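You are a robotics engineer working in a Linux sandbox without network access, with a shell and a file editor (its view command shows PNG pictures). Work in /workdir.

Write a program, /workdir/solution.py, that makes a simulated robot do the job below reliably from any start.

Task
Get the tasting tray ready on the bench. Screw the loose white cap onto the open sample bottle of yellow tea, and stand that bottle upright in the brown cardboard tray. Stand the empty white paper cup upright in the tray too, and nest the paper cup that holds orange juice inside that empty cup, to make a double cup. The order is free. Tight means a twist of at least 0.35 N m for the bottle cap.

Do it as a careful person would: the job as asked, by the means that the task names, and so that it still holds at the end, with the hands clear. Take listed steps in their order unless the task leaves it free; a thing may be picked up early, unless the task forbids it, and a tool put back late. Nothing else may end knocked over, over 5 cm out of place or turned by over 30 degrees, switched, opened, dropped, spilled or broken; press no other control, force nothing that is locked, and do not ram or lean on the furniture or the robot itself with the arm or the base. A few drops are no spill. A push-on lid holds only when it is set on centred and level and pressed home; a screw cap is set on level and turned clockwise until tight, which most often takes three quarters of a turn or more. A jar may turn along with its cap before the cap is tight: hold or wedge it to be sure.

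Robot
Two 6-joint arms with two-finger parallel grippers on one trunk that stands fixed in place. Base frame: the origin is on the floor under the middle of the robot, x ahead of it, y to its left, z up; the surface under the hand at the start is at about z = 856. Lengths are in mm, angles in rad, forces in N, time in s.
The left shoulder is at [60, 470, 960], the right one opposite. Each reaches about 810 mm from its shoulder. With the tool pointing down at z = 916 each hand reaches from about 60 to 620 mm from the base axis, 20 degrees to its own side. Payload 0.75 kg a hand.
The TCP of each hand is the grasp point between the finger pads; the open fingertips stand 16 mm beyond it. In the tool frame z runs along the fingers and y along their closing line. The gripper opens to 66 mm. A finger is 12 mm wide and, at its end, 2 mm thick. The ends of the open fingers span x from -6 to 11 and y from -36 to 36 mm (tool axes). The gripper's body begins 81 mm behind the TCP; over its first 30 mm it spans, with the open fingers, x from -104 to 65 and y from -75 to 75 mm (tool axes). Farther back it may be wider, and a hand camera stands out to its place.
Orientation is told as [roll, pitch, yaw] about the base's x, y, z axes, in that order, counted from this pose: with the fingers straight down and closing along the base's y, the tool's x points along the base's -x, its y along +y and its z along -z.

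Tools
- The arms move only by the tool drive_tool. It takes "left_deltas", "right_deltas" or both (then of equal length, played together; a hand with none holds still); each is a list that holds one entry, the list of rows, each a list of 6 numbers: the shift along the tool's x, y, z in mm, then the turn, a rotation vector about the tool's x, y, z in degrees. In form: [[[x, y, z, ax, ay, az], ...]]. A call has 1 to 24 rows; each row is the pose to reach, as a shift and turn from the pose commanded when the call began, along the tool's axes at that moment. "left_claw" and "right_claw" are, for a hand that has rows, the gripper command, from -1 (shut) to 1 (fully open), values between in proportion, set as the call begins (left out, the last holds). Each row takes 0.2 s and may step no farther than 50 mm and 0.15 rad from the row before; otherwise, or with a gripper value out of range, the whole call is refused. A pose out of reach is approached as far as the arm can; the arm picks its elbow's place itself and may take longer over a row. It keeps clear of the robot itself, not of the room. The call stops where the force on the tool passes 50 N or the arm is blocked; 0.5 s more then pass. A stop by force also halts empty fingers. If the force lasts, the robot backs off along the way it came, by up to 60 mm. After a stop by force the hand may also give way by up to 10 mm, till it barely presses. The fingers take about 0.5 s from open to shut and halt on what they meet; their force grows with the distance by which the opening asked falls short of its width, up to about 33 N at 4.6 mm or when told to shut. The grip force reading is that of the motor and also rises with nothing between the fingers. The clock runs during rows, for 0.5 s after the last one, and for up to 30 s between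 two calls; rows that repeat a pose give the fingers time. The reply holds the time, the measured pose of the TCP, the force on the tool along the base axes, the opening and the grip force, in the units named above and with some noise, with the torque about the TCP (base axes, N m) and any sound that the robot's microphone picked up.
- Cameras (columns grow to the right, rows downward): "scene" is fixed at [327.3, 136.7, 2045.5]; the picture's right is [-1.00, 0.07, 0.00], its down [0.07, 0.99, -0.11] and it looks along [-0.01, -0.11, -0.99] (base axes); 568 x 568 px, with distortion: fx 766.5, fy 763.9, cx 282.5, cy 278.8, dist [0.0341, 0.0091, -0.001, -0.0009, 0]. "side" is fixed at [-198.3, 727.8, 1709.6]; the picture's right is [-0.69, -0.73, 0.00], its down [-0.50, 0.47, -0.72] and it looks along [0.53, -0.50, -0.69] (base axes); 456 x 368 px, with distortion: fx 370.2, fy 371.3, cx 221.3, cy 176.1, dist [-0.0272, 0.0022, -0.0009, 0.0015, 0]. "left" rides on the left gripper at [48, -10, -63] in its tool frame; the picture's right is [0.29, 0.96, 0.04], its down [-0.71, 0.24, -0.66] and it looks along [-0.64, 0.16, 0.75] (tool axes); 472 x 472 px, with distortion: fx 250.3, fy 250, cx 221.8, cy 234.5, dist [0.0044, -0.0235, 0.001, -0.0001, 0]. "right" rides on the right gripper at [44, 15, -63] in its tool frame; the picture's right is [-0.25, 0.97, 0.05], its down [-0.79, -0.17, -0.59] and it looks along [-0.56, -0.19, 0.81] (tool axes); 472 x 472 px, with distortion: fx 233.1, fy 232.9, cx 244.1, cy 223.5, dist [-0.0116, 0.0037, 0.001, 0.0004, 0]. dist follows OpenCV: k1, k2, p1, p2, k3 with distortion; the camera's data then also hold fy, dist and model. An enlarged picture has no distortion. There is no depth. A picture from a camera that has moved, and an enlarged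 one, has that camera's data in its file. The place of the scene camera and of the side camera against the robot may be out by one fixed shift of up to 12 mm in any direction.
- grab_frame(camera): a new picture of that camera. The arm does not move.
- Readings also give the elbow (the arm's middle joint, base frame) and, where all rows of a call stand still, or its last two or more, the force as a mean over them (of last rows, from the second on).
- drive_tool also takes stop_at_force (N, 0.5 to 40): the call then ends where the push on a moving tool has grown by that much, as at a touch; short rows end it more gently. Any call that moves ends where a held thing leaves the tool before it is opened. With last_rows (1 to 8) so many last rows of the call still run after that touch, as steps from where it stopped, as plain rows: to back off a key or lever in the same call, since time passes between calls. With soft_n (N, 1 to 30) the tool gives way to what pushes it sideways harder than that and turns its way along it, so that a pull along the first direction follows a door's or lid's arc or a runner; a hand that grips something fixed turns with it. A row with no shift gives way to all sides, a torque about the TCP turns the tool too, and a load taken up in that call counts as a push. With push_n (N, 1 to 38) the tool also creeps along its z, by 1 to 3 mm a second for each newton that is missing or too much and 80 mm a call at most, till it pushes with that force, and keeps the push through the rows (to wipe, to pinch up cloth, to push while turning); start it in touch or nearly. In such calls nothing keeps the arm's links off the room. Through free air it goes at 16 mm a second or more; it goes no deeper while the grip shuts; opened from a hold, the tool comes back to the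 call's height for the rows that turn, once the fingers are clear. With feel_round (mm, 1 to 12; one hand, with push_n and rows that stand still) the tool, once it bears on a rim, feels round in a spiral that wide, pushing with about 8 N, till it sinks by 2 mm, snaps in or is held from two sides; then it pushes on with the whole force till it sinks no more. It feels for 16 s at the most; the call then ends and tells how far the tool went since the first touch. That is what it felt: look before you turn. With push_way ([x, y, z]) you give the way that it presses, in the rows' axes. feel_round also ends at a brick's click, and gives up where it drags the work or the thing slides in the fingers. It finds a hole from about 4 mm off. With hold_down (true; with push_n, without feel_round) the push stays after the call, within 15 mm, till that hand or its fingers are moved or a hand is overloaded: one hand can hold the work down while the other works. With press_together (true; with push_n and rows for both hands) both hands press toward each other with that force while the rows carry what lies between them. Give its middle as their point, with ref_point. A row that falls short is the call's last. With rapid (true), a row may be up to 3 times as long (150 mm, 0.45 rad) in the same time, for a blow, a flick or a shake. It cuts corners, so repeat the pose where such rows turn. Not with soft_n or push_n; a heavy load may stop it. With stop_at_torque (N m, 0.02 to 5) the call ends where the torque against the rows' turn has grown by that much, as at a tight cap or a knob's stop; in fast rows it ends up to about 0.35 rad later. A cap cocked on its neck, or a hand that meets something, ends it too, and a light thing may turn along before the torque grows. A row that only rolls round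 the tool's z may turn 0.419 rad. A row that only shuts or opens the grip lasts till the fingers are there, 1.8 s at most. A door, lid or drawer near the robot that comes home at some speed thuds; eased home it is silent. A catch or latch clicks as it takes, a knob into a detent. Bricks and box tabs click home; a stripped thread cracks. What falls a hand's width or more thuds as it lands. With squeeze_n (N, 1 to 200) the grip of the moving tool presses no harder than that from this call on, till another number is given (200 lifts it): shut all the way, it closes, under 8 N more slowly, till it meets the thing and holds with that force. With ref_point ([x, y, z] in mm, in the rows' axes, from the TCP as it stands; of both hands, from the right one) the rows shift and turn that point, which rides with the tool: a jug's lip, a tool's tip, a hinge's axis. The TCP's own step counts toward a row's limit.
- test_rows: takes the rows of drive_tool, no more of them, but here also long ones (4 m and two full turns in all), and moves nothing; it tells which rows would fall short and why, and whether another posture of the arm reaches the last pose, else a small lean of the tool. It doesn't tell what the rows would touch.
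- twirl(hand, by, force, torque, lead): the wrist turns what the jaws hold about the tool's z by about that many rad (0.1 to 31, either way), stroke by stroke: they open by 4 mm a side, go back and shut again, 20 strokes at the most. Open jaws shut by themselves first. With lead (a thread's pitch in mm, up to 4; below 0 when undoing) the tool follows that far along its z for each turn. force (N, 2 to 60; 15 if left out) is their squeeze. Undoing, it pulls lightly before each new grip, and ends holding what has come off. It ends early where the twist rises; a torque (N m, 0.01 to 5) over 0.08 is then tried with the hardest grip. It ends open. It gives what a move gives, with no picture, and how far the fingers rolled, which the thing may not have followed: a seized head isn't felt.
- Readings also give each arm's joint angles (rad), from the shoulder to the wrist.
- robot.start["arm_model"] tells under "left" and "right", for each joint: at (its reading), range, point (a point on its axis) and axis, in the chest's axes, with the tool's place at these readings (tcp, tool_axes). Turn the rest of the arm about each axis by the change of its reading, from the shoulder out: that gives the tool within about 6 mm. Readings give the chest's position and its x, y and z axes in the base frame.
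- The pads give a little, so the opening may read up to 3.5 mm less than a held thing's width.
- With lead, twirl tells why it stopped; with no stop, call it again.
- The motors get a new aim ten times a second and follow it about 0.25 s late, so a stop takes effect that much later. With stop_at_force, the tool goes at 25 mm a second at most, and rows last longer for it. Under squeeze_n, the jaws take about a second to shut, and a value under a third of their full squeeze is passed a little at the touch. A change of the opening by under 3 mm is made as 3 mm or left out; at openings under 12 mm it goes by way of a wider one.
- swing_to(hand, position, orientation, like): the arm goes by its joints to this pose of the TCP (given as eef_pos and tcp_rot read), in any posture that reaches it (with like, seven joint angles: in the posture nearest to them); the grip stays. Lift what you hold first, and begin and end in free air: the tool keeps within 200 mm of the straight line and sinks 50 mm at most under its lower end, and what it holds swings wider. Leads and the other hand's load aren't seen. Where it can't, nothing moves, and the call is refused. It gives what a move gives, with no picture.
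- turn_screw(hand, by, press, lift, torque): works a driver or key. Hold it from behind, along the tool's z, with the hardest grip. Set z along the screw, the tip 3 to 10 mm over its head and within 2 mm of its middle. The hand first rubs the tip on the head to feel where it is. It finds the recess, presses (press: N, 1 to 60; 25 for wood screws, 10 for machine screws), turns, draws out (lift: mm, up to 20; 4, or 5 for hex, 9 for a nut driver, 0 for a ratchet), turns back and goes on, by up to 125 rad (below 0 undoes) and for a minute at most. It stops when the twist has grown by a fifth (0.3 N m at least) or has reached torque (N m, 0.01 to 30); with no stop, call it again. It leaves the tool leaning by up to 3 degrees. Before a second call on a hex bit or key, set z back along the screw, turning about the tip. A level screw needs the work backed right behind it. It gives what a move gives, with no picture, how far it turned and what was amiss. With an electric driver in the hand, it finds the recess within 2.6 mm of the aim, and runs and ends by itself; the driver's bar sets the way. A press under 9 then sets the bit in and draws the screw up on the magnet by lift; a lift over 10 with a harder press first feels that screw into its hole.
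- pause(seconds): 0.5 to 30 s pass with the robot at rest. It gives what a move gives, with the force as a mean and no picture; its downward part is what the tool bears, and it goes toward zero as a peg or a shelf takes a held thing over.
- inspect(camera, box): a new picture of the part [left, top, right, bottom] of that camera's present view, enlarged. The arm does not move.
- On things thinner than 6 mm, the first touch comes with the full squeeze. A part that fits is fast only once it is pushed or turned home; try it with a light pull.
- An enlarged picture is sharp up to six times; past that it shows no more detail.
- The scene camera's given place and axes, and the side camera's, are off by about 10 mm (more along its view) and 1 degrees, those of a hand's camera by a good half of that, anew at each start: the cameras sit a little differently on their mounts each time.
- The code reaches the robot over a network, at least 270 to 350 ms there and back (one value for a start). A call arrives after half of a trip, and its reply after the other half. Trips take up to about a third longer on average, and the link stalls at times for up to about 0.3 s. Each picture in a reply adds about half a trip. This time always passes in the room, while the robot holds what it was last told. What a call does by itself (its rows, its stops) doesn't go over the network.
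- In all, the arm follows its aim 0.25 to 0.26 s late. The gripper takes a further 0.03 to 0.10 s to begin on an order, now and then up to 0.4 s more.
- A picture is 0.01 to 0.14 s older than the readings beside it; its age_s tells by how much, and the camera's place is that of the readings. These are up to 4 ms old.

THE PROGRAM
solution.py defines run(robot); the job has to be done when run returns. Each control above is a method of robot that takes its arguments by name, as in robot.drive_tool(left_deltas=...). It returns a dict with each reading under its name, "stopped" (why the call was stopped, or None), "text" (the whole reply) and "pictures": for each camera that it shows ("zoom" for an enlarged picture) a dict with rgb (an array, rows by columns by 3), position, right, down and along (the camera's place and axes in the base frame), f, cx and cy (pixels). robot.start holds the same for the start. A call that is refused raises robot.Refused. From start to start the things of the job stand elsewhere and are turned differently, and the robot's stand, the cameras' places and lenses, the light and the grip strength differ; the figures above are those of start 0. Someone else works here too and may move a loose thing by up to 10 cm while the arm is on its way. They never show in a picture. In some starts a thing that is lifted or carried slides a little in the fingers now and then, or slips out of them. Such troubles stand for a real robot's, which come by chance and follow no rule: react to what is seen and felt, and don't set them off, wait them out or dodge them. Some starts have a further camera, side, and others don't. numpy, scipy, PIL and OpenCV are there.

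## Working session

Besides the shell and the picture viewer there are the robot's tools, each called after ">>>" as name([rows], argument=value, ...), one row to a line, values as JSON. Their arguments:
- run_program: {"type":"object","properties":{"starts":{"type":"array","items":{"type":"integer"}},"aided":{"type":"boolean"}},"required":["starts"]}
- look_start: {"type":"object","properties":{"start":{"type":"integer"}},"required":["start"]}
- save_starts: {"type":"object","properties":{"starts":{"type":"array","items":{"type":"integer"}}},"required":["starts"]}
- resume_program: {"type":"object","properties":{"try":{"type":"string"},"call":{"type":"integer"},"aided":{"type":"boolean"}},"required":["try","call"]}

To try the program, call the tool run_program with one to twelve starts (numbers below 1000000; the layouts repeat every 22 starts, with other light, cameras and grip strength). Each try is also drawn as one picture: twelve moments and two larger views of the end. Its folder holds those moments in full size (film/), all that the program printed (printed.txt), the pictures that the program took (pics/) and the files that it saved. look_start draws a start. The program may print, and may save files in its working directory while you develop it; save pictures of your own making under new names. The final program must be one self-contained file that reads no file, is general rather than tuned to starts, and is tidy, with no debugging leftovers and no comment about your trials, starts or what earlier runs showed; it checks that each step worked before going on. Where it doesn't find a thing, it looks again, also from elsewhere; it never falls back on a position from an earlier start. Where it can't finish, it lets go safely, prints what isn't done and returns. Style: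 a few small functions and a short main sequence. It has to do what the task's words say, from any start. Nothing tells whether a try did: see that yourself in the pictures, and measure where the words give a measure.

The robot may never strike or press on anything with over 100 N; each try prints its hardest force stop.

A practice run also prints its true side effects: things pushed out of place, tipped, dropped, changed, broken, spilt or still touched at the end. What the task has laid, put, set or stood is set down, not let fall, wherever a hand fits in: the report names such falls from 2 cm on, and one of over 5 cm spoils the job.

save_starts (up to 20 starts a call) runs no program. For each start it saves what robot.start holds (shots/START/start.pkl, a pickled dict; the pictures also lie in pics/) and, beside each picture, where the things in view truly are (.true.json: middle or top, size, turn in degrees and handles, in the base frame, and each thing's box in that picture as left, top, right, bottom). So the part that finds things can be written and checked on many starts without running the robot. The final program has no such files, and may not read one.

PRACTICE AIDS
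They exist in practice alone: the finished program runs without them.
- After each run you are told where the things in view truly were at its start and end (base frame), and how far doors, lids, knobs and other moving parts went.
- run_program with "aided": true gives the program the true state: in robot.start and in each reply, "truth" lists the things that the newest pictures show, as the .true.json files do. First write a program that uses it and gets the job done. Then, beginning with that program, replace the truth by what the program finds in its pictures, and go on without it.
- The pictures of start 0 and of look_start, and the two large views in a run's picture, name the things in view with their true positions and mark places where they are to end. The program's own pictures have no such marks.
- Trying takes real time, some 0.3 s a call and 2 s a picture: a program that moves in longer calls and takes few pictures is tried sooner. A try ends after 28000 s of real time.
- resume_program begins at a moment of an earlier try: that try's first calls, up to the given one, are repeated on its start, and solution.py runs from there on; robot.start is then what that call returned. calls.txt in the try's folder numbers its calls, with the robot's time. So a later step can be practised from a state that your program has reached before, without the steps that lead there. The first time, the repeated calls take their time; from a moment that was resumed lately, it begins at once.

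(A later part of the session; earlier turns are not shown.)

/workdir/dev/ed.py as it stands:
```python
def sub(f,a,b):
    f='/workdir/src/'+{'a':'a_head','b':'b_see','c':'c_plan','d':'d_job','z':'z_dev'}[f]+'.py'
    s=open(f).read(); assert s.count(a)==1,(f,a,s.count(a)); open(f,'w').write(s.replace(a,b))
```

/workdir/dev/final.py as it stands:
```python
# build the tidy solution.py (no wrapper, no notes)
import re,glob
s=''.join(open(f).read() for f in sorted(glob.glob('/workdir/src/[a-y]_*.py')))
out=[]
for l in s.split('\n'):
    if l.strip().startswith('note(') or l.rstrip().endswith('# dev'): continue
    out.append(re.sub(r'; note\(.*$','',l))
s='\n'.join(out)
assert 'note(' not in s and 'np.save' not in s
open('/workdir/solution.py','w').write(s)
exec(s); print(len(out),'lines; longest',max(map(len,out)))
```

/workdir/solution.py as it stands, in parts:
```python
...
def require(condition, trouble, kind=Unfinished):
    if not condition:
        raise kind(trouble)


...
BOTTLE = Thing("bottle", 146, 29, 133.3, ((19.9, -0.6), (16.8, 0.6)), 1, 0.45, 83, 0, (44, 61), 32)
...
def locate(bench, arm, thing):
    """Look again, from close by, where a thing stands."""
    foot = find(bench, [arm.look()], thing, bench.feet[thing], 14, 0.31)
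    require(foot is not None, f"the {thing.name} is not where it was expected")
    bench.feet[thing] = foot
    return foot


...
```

```bash
cd /workdir/dev && python - <<'E'
from ed import sub
sub('d','def locate(bench, arm, thing):','def locate(bench, arm, thing, sure=0.31):')
sub('d','14, 0.31)','14, sure)')
sub('d','    from_one_side = locate(bench, left, BOTTLE)\n','    first = locate(bench, left, BOTTLE, sure=0.2)  # from here, only half of the neck\'s ring shows\n')
sub('d','''    bench.feet[BOTTLE] = (from_one_side + locate(bench, left, BOTTLE)) / 2
''','''    second = locate(bench, left, BOTTLE, sure=0.2)
    require(np.linalg.norm(first - second) < 8, "the two looks at the neck did not agree")
    bench.feet[BOTTLE] = (first + second) / 2
''')
E
cd /workdir; python dev/final.py; cp solution.py dev/final_v3.py; diff dev/final_v2.py solution.py
```

```text
1005 lines; longest 120
684c684
< def locate(bench, arm, thing):
---
> def locate(bench, arm, thing, sure=0.31):
686c686
<     foot = find(bench, [arm.look()], thing, bench.feet[thing], 14, 0.31)
---
>     foot = find(bench, [arm.look()], thing, bench.feet[thing], 14, sure)
855c855
<     from_one_side = locate(bench, left, BOTTLE)
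---
>     first = locate(bench, left, BOTTLE, sure=0.2)  # from here, only half of the neck's ring shows
858c858,860
<     bench.feet[BOTTLE] = (from_one_side + locate(bench, left, BOTTLE)) / 2
---
>     second = locate(bench, left, BOTTLE, sure=0.2)
>     require(np.linalg.norm(first - second) < 8, "the two looks at the neck did not agree")
>     bench.feet[BOTTLE] = (first + second) / 2
```

>>> run_program(starts=[184,185,186,187,188,189,190,191,192,193,194,195])

```text
start 184: the program ran to its end; ended at 562 s after 280 calls; force stops 0; side effects: cup broken; picture: runs/074_start184/film.png
truly, at the start (base frame, mm): tea sample bottle middle [509.0, 213.0, 931.0], turned -177.0 degrees; delivery tray top [442.0, -56.0, 862.0], turned 11.0 degrees; paper tasting cup middle [329.0, -224.0, 891.0], turned 103.0 degrees; paper tasting cup middle [444.0, -273.0, 891.0], turned -55.0 degrees; bottle cap middle [616.0, 675.0, 1055.0], turned -76.0 degrees; bottle cap middle [595.0, 575.0, 1050.0], turned -101.0 degrees; peach tea bottle middle [616.0, 675.0, 959.0], turned -76.0 degrees; orange juice bottle middle [595.0, 575.0, 957.0], turned -101.0 degrees; cardboard delivery tray middle [442.0, -56.0, 885.0], turned 11.0 degrees; delivery card middle [532.0, -195.0, 858.0], turned -86.0 degrees; bottle cap middle [325.0, 171.0, 866.0], turned -103.0 degrees; tag drawer middle [366.0, 461.0, 731.0], slid to 0.0 (shut 0.0, open 330.0)
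truly, at the end (base frame, mm): tea sample bottle middle [382.0, -43.0, 935.0], turned 173.0 degrees; delivery tray top [441.0, -57.0, 862.0], turned 10.0 degrees; paper tasting cup middle [482.0, -72.0, 895.0], turned 135.0 degrees; paper tasting cup middle [481.0, -72.0, 919.0], turned -13.0 degrees; bottle cap middle [382.0, -43.0, 1003.0], turned -34.0 degrees; bottle cap middle [595.0, 575.0, 1050.0], turned -101.0 degrees; spares drawer middle [356.0, -325.0, 731.0], slid to 0.0 (shut 0.0, open 330.0); delivery card middle [532.0, -195.0, 858.0], turned -86.0 degrees; oolong tea bottle middle [634.0, 475.0, 959.0], turned -91.0 degrees; sponge middle [586.0, -494.0, 874.0]; orange juice bottle middle [595.0, 575.0, 957.0], turned -101.0 degrees; cardboard delivery tray middle [441.0, -57.0, 885.0], turned 10.0 degrees
truly, parts that move: tag drawer slides from 0 (shut) to 330 (open) mm: 0 at the start, 0 to 0 on the way, 0 at the end; spares drawer slides from 0 (shut) to 330 (open) mm: 0 at the start, 0 to 0 on the way, 0 at the end; kitchen scale tare button slides from 0 (shut) to 2 (open) mm: -0 at the start, -0 to -0 on the way, -0 at the end; print button slides from 0 (shut) to 3 (open) mm: -0 at the start, -0 to -0 on the way, -0 at the end; power button slides from 0 (shut) to 3 (open) mm: -0 at the start, -0 to -0 on the way, -0 at the end; stationery drawer slides from 0 (shut) to 330 (open) mm: 0 at the start, 0 to 0 on the way, 0 at the end; sticker roll lid turns from 0 (shut) to 105 (open) degrees: -0 at the start, -0 to -0 on the way, -0 at the end

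start 185: the program ran to its end; ended at 482 s after 250 calls; force stops 0; side effects: none; picture: runs/074_start185/film.png
truly, at the start (base frame, mm): tea sample bottle middle [421.0, 242.0, 923.0], turned 73.0 degrees; delivery tray top [488.0, -48.0, 854.0], turned 5.0 degrees; paper tasting cup middle [465.0, -242.0, 883.0], turned 71.0 degrees; paper tasting cup middle [365.0, -272.0, 883.0], turned 148.0 degrees; bottle cap middle [347.0, 79.0, 858.0], turned -148.0 degrees; cardboard delivery tray middle [488.0, -48.0, 878.0], turned 5.0 degrees; stationery drawer middle [410.0, 62.0, 724.0], slid to 0.0 (shut 0.0, open 330.0); delivery card middle [590.0, -222.0, 850.0], turned -85.0 degrees
truly, at the end (base frame, mm): tea sample bottle middle [424.0, -21.0, 927.0], turned 49.0 degrees; delivery tray top [488.0, -48.0, 854.0], turned 5.0 degrees; paper tasting cup middle [513.0, -81.0, 887.0], turned 75.0 degrees; paper tasting cup middle [513.0, -81.0, 912.0], turned 172.0 degrees; bottle cap middle [424.0, -21.0, 996.0], turned -101.0 degrees; spares drawer middle [403.0, -332.0, 724.0], slid to 0.0 (shut 0.0, open 330.0); sponge middle [584.0, -505.0, 866.0]; tag drawer middle [418.0, 455.0, 724.0], slid to 0.0 (shut 0.0, open 330.0); bottle cap middle [648.0, 567.0, 1043.0], turned -101.0 degrees; bottle cap middle [686.0, 467.0, 1048.0], turned -91.0 degrees
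truly, parts that move: stationery drawer slides from 0 (shut) to 330 (open) mm: 0 at the start, 0 to 0 on the way, 0 at the end; spares drawer slides from 0 (shut) to 330 (open) mm: 0 at the start, 0 to 0 on the way, 0 at the end; tag drawer slides from 0 (shut) to 330 (open) mm: 0 at the start, 0 to 0 on the way, 0 at the end; kitchen scale tare button slides from 0 (shut) to 2 (open) mm: -0 at the start, -0 to -0 on the way, -0 at the end; power button slides from 0 (shut) to 3 (open) mm: -0 at the start, -0 to -0 on the way, -0 at the end; sticker roll lid turns from 0 (shut) to 105 (open) degrees: -0 at the start, -0 to -0 on the way, -0 at the end

start 186: the program ran to its end; ended at 453 s after 241 calls; force stops 0; side effects: none; picture: runs/074_start186/film.png
truly, at the start (base frame, mm): tea sample bottle middle [500.0, 226.0, 936.0], turned 14.0 degrees; delivery tray top [431.0, -5.0, 866.0], turned 9.0 degrees; paper tasting cup middle [405.0, -178.0, 896.0], turned -143.0 degrees; paper tasting cup middle [376.0, -257.0, 896.0], turned 66.0 degrees; bottle cap middle [581.0, 651.0, 1055.0], turned -100.0 degrees; bottle cap middle [600.0, 751.0, 1060.0], turned -75.0 degrees; orange juice bottle middle [581.0, 651.0, 961.0], turned -100.0 degrees; peach tea bottle middle [600.0, 751.0, 964.0], turned -75.0 degrees; bottle cap middle [622.0, 551.0, 1060.0], turned -90.0 degrees; cardboard delivery tray middle [431.0, -5.0, 890.0], turned 9.0 degrees; oolong tea bottle middle [622.0, 551.0, 964.0], turned -90.0 degrees; delivery card middle [546.0, -149.0, 862.0], turned -74.0 degrees; tag drawer middle [354.0, 532.0, 736.0], slid to 0.0 (shut 0.0, open 330.0); spares drawer middle [360.0, -254.0, 736.0], slid to 0.0 (shut 0.0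, open 330.0)
truly, at the end (base frame, mm): tea sample bottle middle [455.0, 31.0, 939.0], turned -27.0 degrees; delivery tray top [431.0, -5.0, 866.0], turned 9.0 degrees; paper tasting cup middle [377.0, -45.0, 899.0], turned -129.0 degrees; paper tasting cup middle [377.0, -45.0, 924.0], turned 82.0 degrees; spares drawer middle [360.0, -254.0, 736.0], slid to 0.0 (shut 0.0, open 330.0); bottle cap middle [455.0, 31.0, 1008.0], turned -63.0 degrees; bottle cap middle [622.0, 551.0, 1060.0], turned -90.0 degrees; sponge middle [596.0, -432.0, 879.0]; tag drawer middle [354.0, 532.0, 736.0], slid to 0.0 (shut 0.0, open 330.0); bottle cap middle [581.0, 651.0, 1055.0], turned -100.0 degrees
truly, parts that move: tag drawer slides from 0 (shut) to 330 (open) mm: 0 at the start, 0 to 0 on the way, 0 at the end; spares drawer slides from 0 (shut) to 330 (open) mm: 0 at the start, 0 to 0 on the way, 0 at the end; stationery drawer slides from 0 (shut) to 330 (open) mm: 0 at the start, 0 to 0 on the way, 0 at the end; kitchen scale tare button slides from 0 (shut) to 2 (open) mm: -0 at the start, -0 to -0 on the way, -0 at the end; print button slides from 0 (shut) to 3 (open) mm: -0 at the start, -0 to -0 on the way, -0 at the end; power button slides from 0 (shut) to 3 (open) mm: -0 at the start, -0 to -0 on the way, -0 at the end; sticker roll lid turns from 0 (shut) to 105 (open) degrees: -0 at the start, -0 to -0 on the way, -0 at the end

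start 187: the program ran to its end; ended at 492 s after 245 calls; force stops 0; side effects: none; picture: runs/074_start187/film.png
truly, at the start (base frame, mm): tea sample bottle middle [443.0, 237.0, 927.0], turned 87.0 degrees; delivery tray top [426.0, -15.0, 858.0], turned -5.0 degrees; paper tasting cup middle [354.0, -191.0, 887.0], turned 4.0 degrees; paper tasting cup middle [308.0, -252.0, 887.0], turned 83.0 degrees; bottle cap middle [605.0, 698.0, 1051.0], turned -75.0 degrees; bottle cap middle [584.0, 599.0, 1046.0], turned -100.0 degrees; peach tea bottle middle [605.0, 698.0, 955.0], turned -75.0 degrees; orange juice bottle middle [584.0, 599.0, 953.0], turned -100.0 degrees; cardboard delivery tray middle [426.0, -15.0, 880.0], turned -5.0 degrees; bottle cap middle [336.0, 129.0, 862.0], turned -97.0 degrees; delivery card middle [569.0, -182.0, 854.0], turned -95.0 degrees
truly, at the end (base frame, mm): tea sample bottle middle [370.0, 16.0, 931.0], turned 62.0 degrees; delivery tray top [426.0, -15.0, 858.0], turned -5.0 degrees; paper tasting cup middle [459.0, -35.0, 891.0], turned 22.0 degrees; paper tasting cup middle [459.0, -35.0, 915.0], turned 105.0 degrees; sponge middle [491.0, -436.0, 870.0]; bottle cap middle [370.0, 16.0, 999.0], turned 21.0 degrees; bottle cap middle [584.0, 599.0, 1046.0], turned -100.0 degrees; spares drawer middle [349.0, -303.0, 728.0], slid to 0.0 (shut 0.0, open 330.0); oolong tea bottle middle [623.0, 498.0, 955.0], turned -90.0 degrees; orange juice bottle middle [584.0, 599.0, 953.0], turned -100.0 degrees
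truly, parts that move: spares drawer slides from 0 (shut) to 330 (open) mm: 0 at the start, 0 to 0 on the way, 0 at the end; kitchen scale tare button slides from 0 (shut) to 2 (open) mm: -0 at the start, -0 to -0 on the way, -0 at the end; tag drawer slides from 0 (shut) to 330 (open) mm: 0 at the start, 0 to 0 on the way, 0 at the end; print button slides from 0 (shut) to 3 (open) mm: -0 at the start, -0 to -0 on the way, -0 at the end; power button slides from 0 (shut) to 3 (open) mm: -0 at the start, -0 to -0 on the way, -0 at the end; sticker roll lid turns from 0 (shut) to 105 (open) degrees: -0 at the start, -0 to -0 on the way, -0 at the end; stationery drawer slides from 0 (shut) to 330 (open) mm: 0 at the start, 0 to 0 on the way, 0 at the end

start 188: the program ran to its end; ended at 484 s after 240 calls; force stops 0; side effects: none; picture: runs/074_start188/film.png
truly, at the start (base frame, mm): tea sample bottle middle [404.0, 323.0, 941.0], turned 142.0 degrees; delivery tray top [422.0, 20.0, 872.0], turned 11.0 degrees; paper tasting cup middle [320.0, -220.0, 901.0], turned -152.0 degrees; paper tasting cup middle [474.0, -208.0, 901.0], turned -82.0 degrees; bottle cap middle [347.0, 212.0, 876.0], turned -72.0 degrees; cardboard delivery tray middle [422.0, 20.0, 896.0], turned 11.0 degrees; delivery card middle [559.0, -100.0, 867.0], turned -102.0 degrees; stationery drawer middle [343.0, 160.0, 741.0], slid to 0.0 (shut 0.0, open 330.0); spares drawer middle [336.0, -234.0, 741.0], slid to 0.0 (shut 0.0, open 330.0); sponge middle [478.0, -378.0, 884.0]
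truly, at the end (base frame, mm): tea sample bottle middle [449.0, 56.0, 945.0], turned 114.0 degrees; delivery tray top [422.0, 20.0, 872.0], turned 11.0 degrees; paper tasting cup middle [370.0, -15.0, 905.0], turned -140.0 degrees; paper tasting cup middle [370.0, -15.0, 929.0], turned -56.0 degrees; sponge middle [478.0, -378.0, 884.0]; bottle cap middle [449.0, 56.0, 1013.0], turned 9.0 degrees; spares drawer middle [336.0, -234.0, 741.0], slid to 0.0 (shut 0.0, open 330.0); bottle cap middle [619.0, 565.0, 1065.0], turned -91.0 degrees; tag drawer middle [350.0, 553.0, 741.0], slid to 0.0 (shut 0.0, open 330.0); bottle cap middle [581.0, 665.0, 1060.0], turned -101.0 degrees
truly, parts that move: stationery drawer slides from 0 (shut) to 330 (open) mm: 0 at the start, 0 to 0 on the way, 0 at the end; spares drawer slides from 0 (shut) to 330 (open) mm: 0 at the start, 0 to 0 on the way, 0 at the end; print button slides from 0 (shut) to 3 (open) mm: -0 at the start, -0 to -0 on the way, -0 at the end; power button slides from 0 (shut) to 3 (open) mm: -0 at the start, -0 to -0 on the way, -0 at the end; sticker roll lid turns from 0 (shut) to 105 (open) degrees: -0 at the start, -0 to -0 on the way, -0 at the end; kitchen scale tare button slides from 0 (shut) to 2 (open) mm: -0 at the start, -0 to -0 on the way, -0 at the end; tag drawer slides from 0 (shut) to 330 (open) mm: 0 at the start, 0 to 0 on the way, 0 at the end

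start 189: the program ran to its end; ended at 548 s after 278 calls; force stops 0; side effects: none; picture: runs/074_start189/film.png
truly, at the start (base frame, mm): tea sample bottle middle [461.0, 296.0, 937.0], turned -61.0 degrees; delivery tray top [460.0, 118.0, 868.0], turned 0.0 degrees; paper tasting cup middle [361.0, -103.0, 897.0], turned -177.0 degrees; paper tasting cup middle [332.0, -19.0, 897.0], turned -159.0 degrees; bottle cap middle [351.0, 245.0, 872.0], turned -126.0 degrees; cardboard delivery tray middle [460.0, 118.0, 893.0], turned 0.0 degrees; stationery drawer middle [389.0, 246.0, 737.0], slid to 0.0 (shut 0.0, open 330.0); sponge middle [580.0, -335.0, 880.0]
truly, at the end (base frame, mm): tea sample bottle middle [503.0, 148.0, 941.0], turned -81.0 degrees; delivery tray top [460.0, 118.0, 868.0], turned 0.0 degrees; paper tasting cup middle [415.0, 91.0, 902.0], turned 148.0 degrees; paper tasting cup middle [414.0, 91.0, 926.0], turned -111.0 degrees; bottle cap middle [503.0, 148.0, 1010.0], turned -69.0 degrees; cardboard delivery tray middle [460.0, 118.0, 893.0], turned 0.0 degrees; sponge middle [580.0, -335.0, 880.0]; stationery drawer middle [389.0, 246.0, 737.0], slid to 0.0 (shut 0.0, open 330.0)
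truly, parts that move: stationery drawer slides from 0 (shut) to 330 (open) mm: 0 at the start, 0 to 0 on the way, 0 at the end; spares drawer slides from 0 (shut) to 330 (open) mm: 0 at the start, 0 to 0 on the way, 0 at the end; sticker roll lid turns from 0 (shut) to 105 (open) degrees: -0 at the start, -0 to -0 on the way, -0 at the end; print button slides from 0 (shut) to 3 (open) mm: -0 at the start, -0 to -0 on the way, -0 at the end; power button slides from 0 (shut) to 3 (open) mm: -0 at the start, -0 to -0 on the way, -0 at the end; kitchen scale tare button slides from 0 (shut) to 2 (open) mm: -0 at the start, -0 to -0 on the way, -0 at the end; tag drawer slides from 0 (shut) to 330 (open) mm: 0 at the start, 0 to 0 on the way, 0 at the end
setback: the empty cup is not where it was expected

start 190: the program ran to its end; ended at 483 s after 254 calls; force stops 0; side effects: none; picture: runs/074_start190/film.png
truly, at the start (base frame, mm): tea sample bottle middle [419.0, 33.0, 938.0], turned -65.0 degrees; delivery tray top [429.0, -100.0, 869.0], turned -12.0 degrees; paper tasting cup middle [348.0, -303.0, 898.0], turned -49.0 degrees; paper tasting cup middle [464.0, -321.0, 898.0], turned -125.0 degrees; bottle cap middle [315.0, 37.0, 873.0], turned -108.0 degrees; cardboard delivery tray middle [429.0, -100.0, 894.0], turned -12.0 degrees; delivery card middle [600.0, -230.0, 865.0], turned -99.0 degrees; stationery drawer middle [377.0, 12.0, 738.0], slid to 0.0 (shut 0.0, open 330.0); spares drawer middle [372.0, -382.0, 738.0], slid to 0.0 (shut 0.0, open 330.0); sponge middle [619.0, -576.0, 881.0]
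truly, at the end (base frame, mm): tea sample bottle middle [382.0, -56.0, 942.0], turned -66.0 degrees; delivery tray top [429.0, -100.0, 869.0], turned -12.0 degrees; paper tasting cup middle [452.0, -134.0, 902.0], turned -2.0 degrees; paper tasting cup middle [452.0, -134.0, 926.0], turned -108.0 degrees; bottle cap middle [382.0, -56.0, 1010.0], turned 12.0 degrees; bottle cap middle [612.0, 519.0, 1057.0], turned -101.0 degrees; spares drawer middle [372.0, -382.0, 738.0], slid to 0.0 (shut 0.0, open 330.0); cardboard delivery tray middle [429.0, -100.0, 894.0], turned -12.0 degrees; tag drawer middle [382.0, 405.0, 738.0], slid to 0.0 (shut 0.0, open 330.0); orange juice bottle middle [612.0, 519.0, 963.0], turned -101.0 degrees; oolong tea bottle middle [651.0, 418.0, 966.0], turned -91.0 degrees
truly, parts that move: stationery drawer slides from 0 (shut) to 330 (open) mm: 0 at the start, 0 to 0 on the way, 0 at the end; spares drawer slides from 0 (shut) to 330 (open) mm: 0 at the start, 0 to 0 on the way, 0 at the end; tag drawer slides from 0 (shut) to 330 (open) mm: 0 at the start, 0 to 0 on the way, 0 at the end; power button slides from 0 (shut) to 3 (open) mm: -0 at the start, -0 to -0 on the way, -0 at the end; print button slides from 0 (shut) to 3 (open) mm: -0 at the start, -0 to -0 on the way, -0 at the end; kitchen scale tare button slides from 0 (shut) to 2 (open) mm: -0 at the start, -0 to -0 on the way, -0 at the end; sticker roll lid turns from 0 (shut) to 105 (open) degrees: -0 at the start, -0 to -0 on the way, -0 at the end

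start 191: the program ran to its end; ended at 494 s after 265 calls; force stops 0; side effects: none; picture: runs/074_start191/film.png
truly, at the start (base frame, mm): tea sample bottle middle [457.0, 242.0, 931.0], turned 174.0 degrees; delivery tray top [468.0, -20.0, 862.0], turned 10.0 degrees; paper tasting cup middle [356.0, -231.0, 891.0], turned 95.0 degrees; paper tasting cup middle [459.0, -155.0, 891.0], turned -9.0 degrees; bottle cap middle [345.0, 177.0, 866.0], turned -130.0 degrees; cardboard delivery tray middle [468.0, -20.0, 885.0], turned 10.0 degrees; stationery drawer middle [383.0, 95.0, 732.0], slid to 0.0 (shut 0.0, open 330.0); delivery card middle [613.0, -188.0, 858.0], turned -81.0 degrees; spares drawer middle [411.0, -297.0, 732.0], slid to 0.0 (shut 0.0, open 330.0)
truly, at the end (base frame, mm): tea sample bottle middle [412.0, -5.0, 935.0], turned 162.0 degrees; delivery tray top [468.0, -20.0, 862.0], turned 10.0 degrees; paper tasting cup middle [512.0, -34.0, 895.0], turned 157.0 degrees; paper tasting cup middle [512.0, -34.0, 919.0], turned -3.0 degrees; bottle cap middle [573.0, 620.0, 1050.0], turned -96.0 degrees; bottle cap middle [412.0, -5.0, 1003.0], turned -65.0 degrees; tag drawer middle [354.0, 488.0, 732.0], slid to 0.0 (shut 0.0, open 330.0); spares drawer middle [411.0, -297.0, 732.0], slid to 0.0 (shut 0.0, open 330.0); oolong tea bottle middle [621.0, 524.0, 959.0], turned -86.0 degrees; orange juice bottle middle [573.0, 620.0, 957.0], turned -96.0 degrees
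truly, parts that move: stationery drawer slides from 0 (shut) to 330 (open) mm: 0 at the start, 0 to 0 on the way, 0 at the end; spares drawer slides from 0 (shut) to 330 (open) mm: 0 at the start, 0 to 0 on the way, 0 at the end; tag drawer slides from 0 (shut) to 330 (open) mm: 0 at the start, 0 to 0 on the way, 0 at the end; kitchen scale tare button slides from 0 (shut) to 2 (open) mm: -0 at the start, -0 to -0 on the way, -0 at the end; power button slides from 0 (shut) to 3 (open) mm: -0 at the start, -0 to -0 on the way, -0 at the end; print button slides from 0 (shut) to 3 (open) mm: -0 at the start, -0 to -0 on the way, -0 at the end

start 192: the program ran to its end; ended at 506 s after 256 calls; force stops 0; side effects: none; picture: runs/074_start192/film.png
truly, at the start (base frame, mm): tea sample bottle middle [481.0, 246.0, 940.0], turned 25.0 degrees; delivery tray top [524.0, 44.0, 871.0], turned 3.0 degrees; paper tasting cup middle [431.0, -138.0, 900.0], turned 176.0 degrees; paper tasting cup middle [404.0, -234.0, 900.0], turned -23.0 degrees; bottle cap middle [391.0, 232.0, 875.0], turned -34.0 degrees; cardboard delivery tray middle [524.0, 44.0, 895.0], turned 3.0 degrees; stationery drawer middle [435.0, 144.0, 740.0], slid to 0.0 (shut 0.0, open 330.0); spares drawer middle [481.0, -247.0, 740.0], slid to 0.0 (shut 0.0, open 330.0)
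truly, at the end (base frame, mm): tea sample bottle middle [558.0, 73.0, 944.0], turned -1.0 degrees; delivery tray top [524.0, 44.0, 871.0], turned 3.0 degrees; paper tasting cup middle [471.0, 15.0, 904.0], turned -164.0 degrees; paper tasting cup middle [471.0, 15.0, 928.0], turned -6.0 degrees; tag drawer middle [390.0, 535.0, 740.0], slid to 0.0 (shut 0.0, open 330.0); bottle cap middle [558.0, 73.0, 1012.0], turned 33.0 degrees
truly, parts that move: stationery drawer slides from 0 (shut) to 330 (open) mm: 0 at the start, 0 to 0 on the way, 0 at the end; spares drawer slides from 0 (shut) to 330 (open) mm: 0 at the start, 0 to 0 on the way, 0 at the end; tag drawer slides from 0 (shut) to 330 (open) mm: 0 at the start, 0 to 0 on the way, 0 at the end; kitchen scale tare button slides from 0 (shut) to 2 (open) mm: -0 at the start, -0 to -0 on the way, -0 at the end; power button slides from 0 (shut) to 3 (open) mm: -0 at the start, -0 to -0 on the way, -0 at the end; print button slides from 0 (shut) to 3 (open) mm: -0 at the start, -0 to -0 on the way, -0 at the end

start 193: the program ran to its end; ended at 460 s after 243 calls; force stops 0; side effects: none; picture: runs/074_start193/film.png
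truly, at the start (base frame, mm): tea sample bottle middle [433.0, 310.0, 941.0], turned -131.0 degrees; delivery tray top [461.0, 19.0, 872.0], turned -13.0 degrees; paper tasting cup middle [373.0, -110.0, 901.0], turned -35.0 degrees; paper tasting cup middle [421.0, -179.0, 901.0], turned -118.0 degrees; bottle cap middle [334.0, 266.0, 876.0], turned -48.0 degrees; cardboard delivery tray middle [461.0, 19.0, 897.0], turned -13.0 degrees; delivery card middle [571.0, -162.0, 868.0], turned -78.0 degrees; stationery drawer middle [407.0, 158.0, 741.0], slid to 0.0 (shut 0.0, open 330.0); spares drawer middle [391.0, -235.0, 741.0], slid to 0.0 (shut 0.0, open 330.0)
truly, at the end (base frame, mm): tea sample bottle middle [405.0, 62.0, 945.0], turned -161.0 degrees; delivery tray top [461.0, 19.0, 872.0], turned -13.0 degrees; paper tasting cup middle [483.0, -17.0, 905.0], turned 22.0 degrees; paper tasting cup middle [483.0, -17.0, 930.0], turned -109.0 degrees; bottle cap middle [405.0, 62.0, 1013.0], turned -4.0 degrees; sponge middle [530.0, -403.0, 884.0]; spares drawer middle [391.0, -235.0, 741.0], slid to 0.0 (shut 0.0, open 330.0)
truly, parts that move: stationery drawer slides from 0 (shut) to 330 (open) mm: 0 at the start, 0 to 0 on the way, 0 at the end; spares drawer slides from 0 (shut) to 330 (open) mm: 0 at the start, 0 to 0 on the way, 0 at the end; tag drawer slides from 0 (shut) to 330 (open) mm: 0 at the start, 0 to 0 on the way, 0 at the end; print button slides from 0 (shut) to 3 (open) mm: -0 at the start, -0 to -0 on the way, -0 at the end; kitchen scale tare button slides from 0 (shut) to 2 (open) mm: -0 at the start, -0 to -0 on the way, -0 at the end; sticker roll lid turns from 0 (shut) to 105 (open) degrees: -0 at the start, -0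 to -0 on the way, -0 at the end; power button slides from 0 (shut) to 3 (open) mm: -0 at the start, -0 to -0 on the way, -0 at the end

start 194: the program ran to its end; ended at 491 s after 249 calls; force stops 0; side effects: none; picture: runs/074_start194/film.png
truly, at the start (base frame, mm): tea sample bottle middle [419.0, 245.0, 932.0], turned 144.0 degrees; delivery tray top [420.0, -69.0, 863.0], turned -9.0 degrees; paper tasting cup middle [328.0, -236.0, 892.0], turned -44.0 degrees; paper tasting cup middle [433.0, -270.0, 892.0], turned 113.0 degrees; bottle cap middle [303.0, 94.0, 867.0], turned -34.0 degrees; cardboard delivery tray middle [420.0, -69.0, 887.0], turned -9.0 degrees; delivery card middle [522.0, -153.0, 859.0], turned -23.0 degrees; stationery drawer middle [342.0, 70.0, 733.0], slid to 0.0 (shut 0.0, open 330.0)
truly, at the end (base frame, mm): tea sample bottle middle [369.0, -26.0, 936.0], turned 111.0 degrees; delivery tray top [420.0, -69.0, 863.0], turned -9.0 degrees; paper tasting cup middle [440.0, -101.0, 897.0], turned -10.0 degrees; paper tasting cup middle [440.0, -101.0, 921.0], turned 124.0 degrees; bottle cap middle [599.0, 487.0, 1057.0], turned -88.0 degrees; bottle cap middle [556.0, 586.0, 1052.0], turned -98.0 degrees; bottle cap middle [369.0, -26.0, 1005.0], turned 16.0 degrees; sponge middle [571.0, -421.0, 875.0]; spares drawer middle [352.0, -323.0, 733.0], slid to 0.0 (shut 0.0, open 330.0); oolong tea bottle middle [599.0, 487.0, 960.0], turned -88.0 degrees; tag drawer middle [331.0, 463.0, 733.0], slid to 0.0 (shut 0.0, open 330.0); orange juice bottle middle [556.0, 586.0, 958.0], turned -98.0 degrees; cardboard delivery tray middle [420.0, -69.0, 887.0], turned -9.0 degrees; delivery card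 middle [522.0, -153.0, 859.0], turned -23.0 degrees; bottle cap middle [573.0, 687.0, 1057.0], turned -73.0 degrees
truly, parts that move: stationery drawer slides from 0 (shut) to 330 (open) mm: 0 at the start, 0 to 0 on the way, 0 at the end; spares drawer slides from 0 (shut) to 330 (open) mm: 0 at the start, 0 to 0 on the way, 0 at the end; tag drawer slides from 0 (shut) to 330 (open) mm: 0 at the start, 0 to 0 on the way, 0 at the end; print button slides from 0 (shut) to 3 (open) mm: -0 at the start, -0 to -0 on the way, -0 at the end; kitchen scale tare button slides from 0 (shut) to 2 (open) mm: -0 at the start, -0 to -0 on the way, -0 at the end; power button slides from 0 (shut) to 3 (open) mm: -0 at the start, -0 to -0 on the way, -0 at the end; sticker roll lid turns from 0 (shut) to 105 (open) degrees: -0 at the start, -0 to -0 on the way, -0 at the end

start 195: the program ran to its end; ended at 531 s after 271 calls; force stops 0; side effects: none; picture: runs/074_start195/film.png
truly, at the start (base frame, mm): tea sample bottle middle [498.0, 171.0, 942.0], turned -78.0 degrees; delivery tray top [448.0, -122.0, 873.0], turned -13.0 degrees; paper tasting cup middle [416.0, -241.0, 902.0], turned -99.0 degrees; paper tasting cup middle [327.0, -366.0, 902.0], turned 50.0 degrees; cardboard delivery tray middle [448.0, -122.0, 898.0], turned -13.0 degrees; bottle cap middle [720.0, 589.0, 1066.0], turned -81.0 degrees; bottle cap middle [414.0, 34.0, 877.0], turned -82.0 degrees; bottle cap middle [690.0, 492.0, 1061.0], turned -106.0 degrees; peach tea bottle middle [720.0, 589.0, 970.0], turned -81.0 degrees; orange juice bottle middle [690.0, 492.0, 967.0], turned -106.0 degrees; delivery card middle [605.0, -301.0, 869.0], turned -77.0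 degrees; bottle cap middle [719.0, 388.0, 1066.0], turned -96.0 degrees
truly, at the end (base frame, mm): tea sample bottle middle [402.0, -69.0, 946.0], turned -119.0 degrees; delivery tray top [448.0, -122.0, 873.0], turned -13.0 degrees; paper tasting cup middle [458.0, -158.0, 906.0], turned -111.0 degrees; paper tasting cup middle [458.0, -158.0, 931.0], turned 66.0 degrees; bottle cap middle [402.0, -69.0, 1014.0], turned 15.0 degrees; cardboard delivery tray middle [448.0, -122.0, 898.0], turned -13.0 degrees; spares drawer middle [371.0, -383.0, 742.0], slid to 0.0 (shut 0.0, open 330.0); sponge middle [564.0, -518.0, 885.0]; tag drawer middle [451.0, 399.0, 742.0], slid to 0.0 (shut 0.0, open 330.0); delivery card middle [605.0, -301.0, 869.0], turned -77.0 degrees
truly, parts that move: spares drawer slides from 0 (shut) to 330 (open) mm: 0 at the start, 0 to 0 on the way, 0 at the end; tag drawer slides from 0 (shut) to 330 (open) mm: 0 at the start, 0 to 0 on the way, 0 at the end; kitchen scale tare button slides from 0 (shut) to 2 (open) mm: -0 at the start, -0 to -0 on the way, -0 at the end; stationery drawer slides from 0 (shut) to 330 (open) mm: 0 at the start, 0 to 0 on the way, 0 at the end; power button slides from 0 (shut) to 3 (open) mm: -0 at the start, -0 to -0 on the way, -0 at the end; print button slides from 0 (shut) to 3 (open) mm: -0 at the start, -0 to -0 on the way, -0 at the end; sticker roll lid turns from 0 (shut) to 105 (open) degrees: -0 at the start, -0 to -0 on the way, -0 at the end
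```

View /workdir/runs/074_start184/film.png

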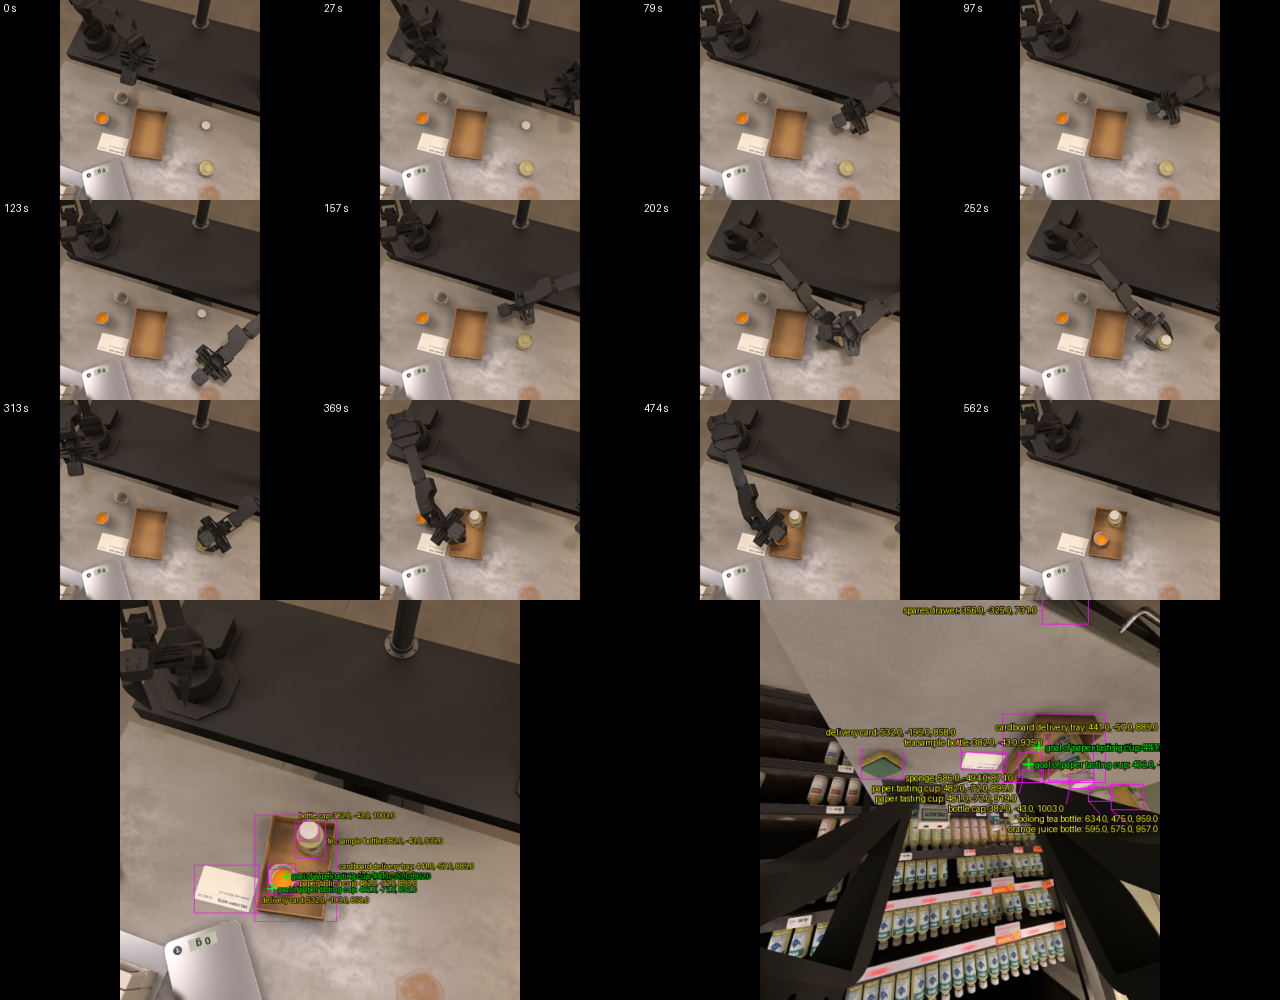

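```bash
cd /workdir; awk 'NR>=160 && NR<=250{printf "%s:%.1f%s ",$1,$2-p,substr($4,1,1)} {p=$2}' runs/074_start184/calls.txt; echo; ls runs/074_start184/pics | grep png | sed -n 27,52p | tr '\n' ' '
```

```text
160:1.2d 161:1.5d 162:1.5d 163:1.5d 164:1.3d 165:1.8d 166:1.5d 167:0.4g 168:1.8d 169:0.4g 170:2.9d 171:0.3g 172:4.1d 173:2.3d 174:1.2d 175:1.5d 176:1.3d 177:1.3d 178:2.1d 179:4.1d 180:0.4g 181:1.3d 182:4.2d 183:1.3d 184:1.0d 185:2.6d 186:1.3d 187:0.4g 188:1.8d 189:1.4d 190:1.6d 191:1.5d 192:3.1d 193:1.7d 194:2.6d 195:4.0d 196:2.1d 197:1.5d 198:1.5d 199:1.7d 200:1.3d 201:1.3d 202:2.1d 203:2.5d 204:0.3g 205:2.9d 206:1.3d 207:0.4g 208:1.6d 209:1.5d 210:1.4d 211:1.5d 212:3.2d 213:1.6d 214:3.4d 215:1.8d 216:0.4g 217:2.7d 218:1.3d 219:1.5d 220:3.4d 221:1.3d 222:5.9p 223:2.3d 224:1.3d 225:8.8p 226:1.6d 227:8.9p 228:2.0d 229:8.9p 230:1.6d 231:8.9p 232:1.1d 233:8.8p 234:1.6d 235:8.9p 236:1.6d 237:8.9p 238:1.1d 239:8.9p 240:1.5d 241:1.1d 242:2.5d 243:0.4g 244:1.3d 245:1.0d 246:3.9d 247:1.3d 248:1.6d 249:0.4g 250:0.5g 
044_left.png 062_left.png 067_left.png 075_left.png 078_left.png 089_left.png 092_left.png 106_right.png 120_left.png 123_left.png 165_left.png 175_left.png 177_left.png 185_left.png 188_left.png 198_left.png 200_left.png 202_left.png 212_left.png 220_right.png 238_right.png 241_right.png 251_right.png 282_right.png 288_left.png 289_right.png 
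```

```bash
cd /workdir; cat > solution.py <<'E'
def run(robot):
    print({k: v for k, v in robot.start.items() if k.startswith('right_') and 'joint' not in k})
E
```

```text
(no output)
```

>>> resume_program(try="074_start184", call=204)

```text
start 184: the program ran to its end; ended at 383 s after 0 calls; force stops 0; side effects: none; picture: runs/075_start184/film.png
truly, at the start (base frame, mm): tea sample bottle middle [509.0, 213.0, 931.0], turned -177.0 degrees; delivery tray top [442.0, -56.0, 862.0], turned 11.0 degrees; paper tasting cup middle [329.0, -224.0, 891.0], turned 103.0 degrees; paper tasting cup middle [444.0, -273.0, 891.0], turned -55.0 degrees; bottle cap middle [616.0, 675.0, 1055.0], turned -76.0 degrees; bottle cap middle [595.0, 575.0, 1050.0], turned -101.0 degrees; peach tea bottle middle [616.0, 675.0, 959.0], turned -76.0 degrees; orange juice bottle middle [595.0, 575.0, 957.0], turned -101.0 degrees; cardboard delivery tray middle [442.0, -56.0, 885.0], turned 11.0 degrees; delivery card middle [532.0, -195.0, 858.0], turned -86.0 degrees; bottle cap middle [325.0, 171.0, 866.0], turned -103.0 degrees; tag drawer middle [366.0, 461.0, 731.0], slid to 0.0 (shut 0.0, open 330.0)
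truly, at the end (base frame, mm): tea sample bottle middle [382.0, -43.0, 935.0], turned 173.0 degrees; delivery tray top [441.0, -57.0, 862.0], turned 10.0 degrees; paper tasting cup middle [484.0, -71.0, 895.0], turned 134.0 degrees; paper tasting cup middle [444.0, -273.0, 891.0], turned -55.0 degrees; bottle cap middle [382.0, -43.0, 1003.0], turned -34.0 degrees; cardboard delivery tray middle [441.0, -57.0, 885.0], turned 10.0 degrees; delivery card middle [532.0, -195.0, 858.0], turned -86.0 degrees; kitchen scale middle [720.0, -143.0, 867.0], turned -52.0 degrees; kitchen scale tare button middle [685.0, -239.0, 877.0], slid to -0.0 (shut 0.0, open 2.0); bottle cap middle [634.0, 475.0, 1055.0], turned -91.0 degrees; bottle cap middle [595.0, 575.0, 1050.0], turned -101.0 degrees; tag drawer middle [366.0, 461.0, 731.0], slid to 0.0 (shut 0.0, open 330.0); oolong tea bottle middle [634.0, 475.0, 959.0], turned -91.0 degrees; bottle cap middle [843.0, 123.0, 999.0], turned -121.0 degrees; empty tea bottle middle [877.0, 19.0, 931.0], turned -106.0 degrees; green tea bottle middle [843.0, 123.0, 931.0], turned -121.0 degrees
truly, parts that move: tag drawer slides from 0 (shut) to 330 (open) mm: 0 at the start, 0 to 0 on the way, 0 at the end; spares drawer slides from 0 (shut) to 330 (open) mm: 0 at the start, 0 to 0 on the way, 0 at the end; kitchen scale tare button slides from 0 (shut) to 2 (open) mm: -0 at the start, -0 to -0 on the way, -0 at the end; print button slides from 0 (shut) to 3 (open) mm: -0 at the start, -0 to -0 on the way, -0 at the end; power button slides from 0 (shut) to 3 (open) mm: -0 at the start, -0 to -0 on the way, -0 at the end; stationery drawer slides from 0 (shut) to 330 (open) mm: 0 at the start, 0 to 0 on the way, 0 at the end
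{'right_eef_pos': [485.3, -67.3, 981.5], 'right_tcp_rot': [0.06, -0.606, 1.202], 'right_force': [-0.7, 0.2, -9.6], 'right_wrist_torque': [0.22, -0.24, -0.15], 'right_grip_width': 66.0, 'right_grip_force': 0.0, 'right_elbow': [218.1, -353.1, 1195.1]}
```

>>> resume_program(try="074_start184", call=224)

```text
start 184: the program ran to its end; ended at 423 s after 0 calls; force stops 0; side effects: cup is still touched; picture: runs/076_start184/film.png
truly, at the start (base frame, mm): tea sample bottle middle [509.0, 213.0, 931.0], turned -177.0 degrees; delivery tray top [442.0, -56.0, 862.0], turned 11.0 degrees; paper tasting cup middle [329.0, -224.0, 891.0], turned 103.0 degrees; paper tasting cup middle [444.0, -273.0, 891.0], turned -55.0 degrees; bottle cap middle [616.0, 675.0, 1055.0], turned -76.0 degrees; bottle cap middle [595.0, 575.0, 1050.0], turned -101.0 degrees; peach tea bottle middle [616.0, 675.0, 959.0], turned -76.0 degrees; orange juice bottle middle [595.0, 575.0, 957.0], turned -101.0 degrees; cardboard delivery tray middle [442.0, -56.0, 885.0], turned 11.0 degrees; delivery card middle [532.0, -195.0, 858.0], turned -86.0 degrees; bottle cap middle [325.0, 171.0, 866.0], turned -103.0 degrees; tag drawer middle [366.0, 461.0, 731.0], slid to 0.0 (shut 0.0, open 330.0)
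truly, at the end (base frame, mm): tea sample bottle middle [382.0, -43.0, 935.0], turned 173.0 degrees; delivery tray top [441.0, -57.0, 862.0], turned 10.0 degrees; paper tasting cup middle [483.0, -72.0, 895.0], turned 135.0 degrees; paper tasting cup middle [482.0, -72.0, 921.0], turned -10.0 degrees; cardboard delivery tray middle [441.0, -57.0, 885.0], turned 10.0 degrees; bottle cap middle [382.0, -43.0, 1003.0], turned -34.0 degrees; delivery card middle [532.0, -195.0, 858.0], turned -86.0 degrees; kitchen scale middle [720.0, -143.0, 867.0], turned -52.0 degrees; kitchen scale tare button middle [685.0, -239.0, 877.0], slid to -0.0 (shut 0.0, open 2.0); stationery drawer middle [361.0, 68.0, 731.0], slid to 0.0 (shut 0.0, open 330.0); bottle cap middle [634.0, 475.0, 1055.0], turned -91.0 degrees; bottle cap middle [595.0, 575.0, 1050.0], turned -101.0 degrees; tag drawer middle [366.0, 461.0, 731.0], slid to 0.0 (shut 0.0, open 330.0); oolong tea bottle middle [634.0, 475.0, 959.0], turned -91.0 degrees; empty tea bottle middle [877.0, 19.0, 931.0], turned -106.0 degrees; bottle cap middle [877.0, 19.0, 999.0], turned -106.0 degrees
truly, parts that move: tag drawer slides from 0 (shut) to 330 (open) mm: 0 at the start, 0 to 0 on the way, 0 at the end; kitchen scale tare button slides from 0 (shut) to 2 (open) mm: -0 at the start, -0 to -0 on the way, -0 at the end; stationery drawer slides from 0 (shut) to 330 (open) mm: 0 at the start, 0 to 0 on the way, 0 at the end
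{'right_eef_pos': [483.1, -70.6, 953.3], 'right_tcp_rot': [0.058, -0.609, 1.194], 'right_force': [5.6, 5.0, 5.1], 'right_wrist_torque': [-0.18, 0.25, 0.15], 'right_grip_width': 41.5, 'right_grip_force': 3.2, 'right_elbow': [219.2, -353.0, 1194.0]}
```

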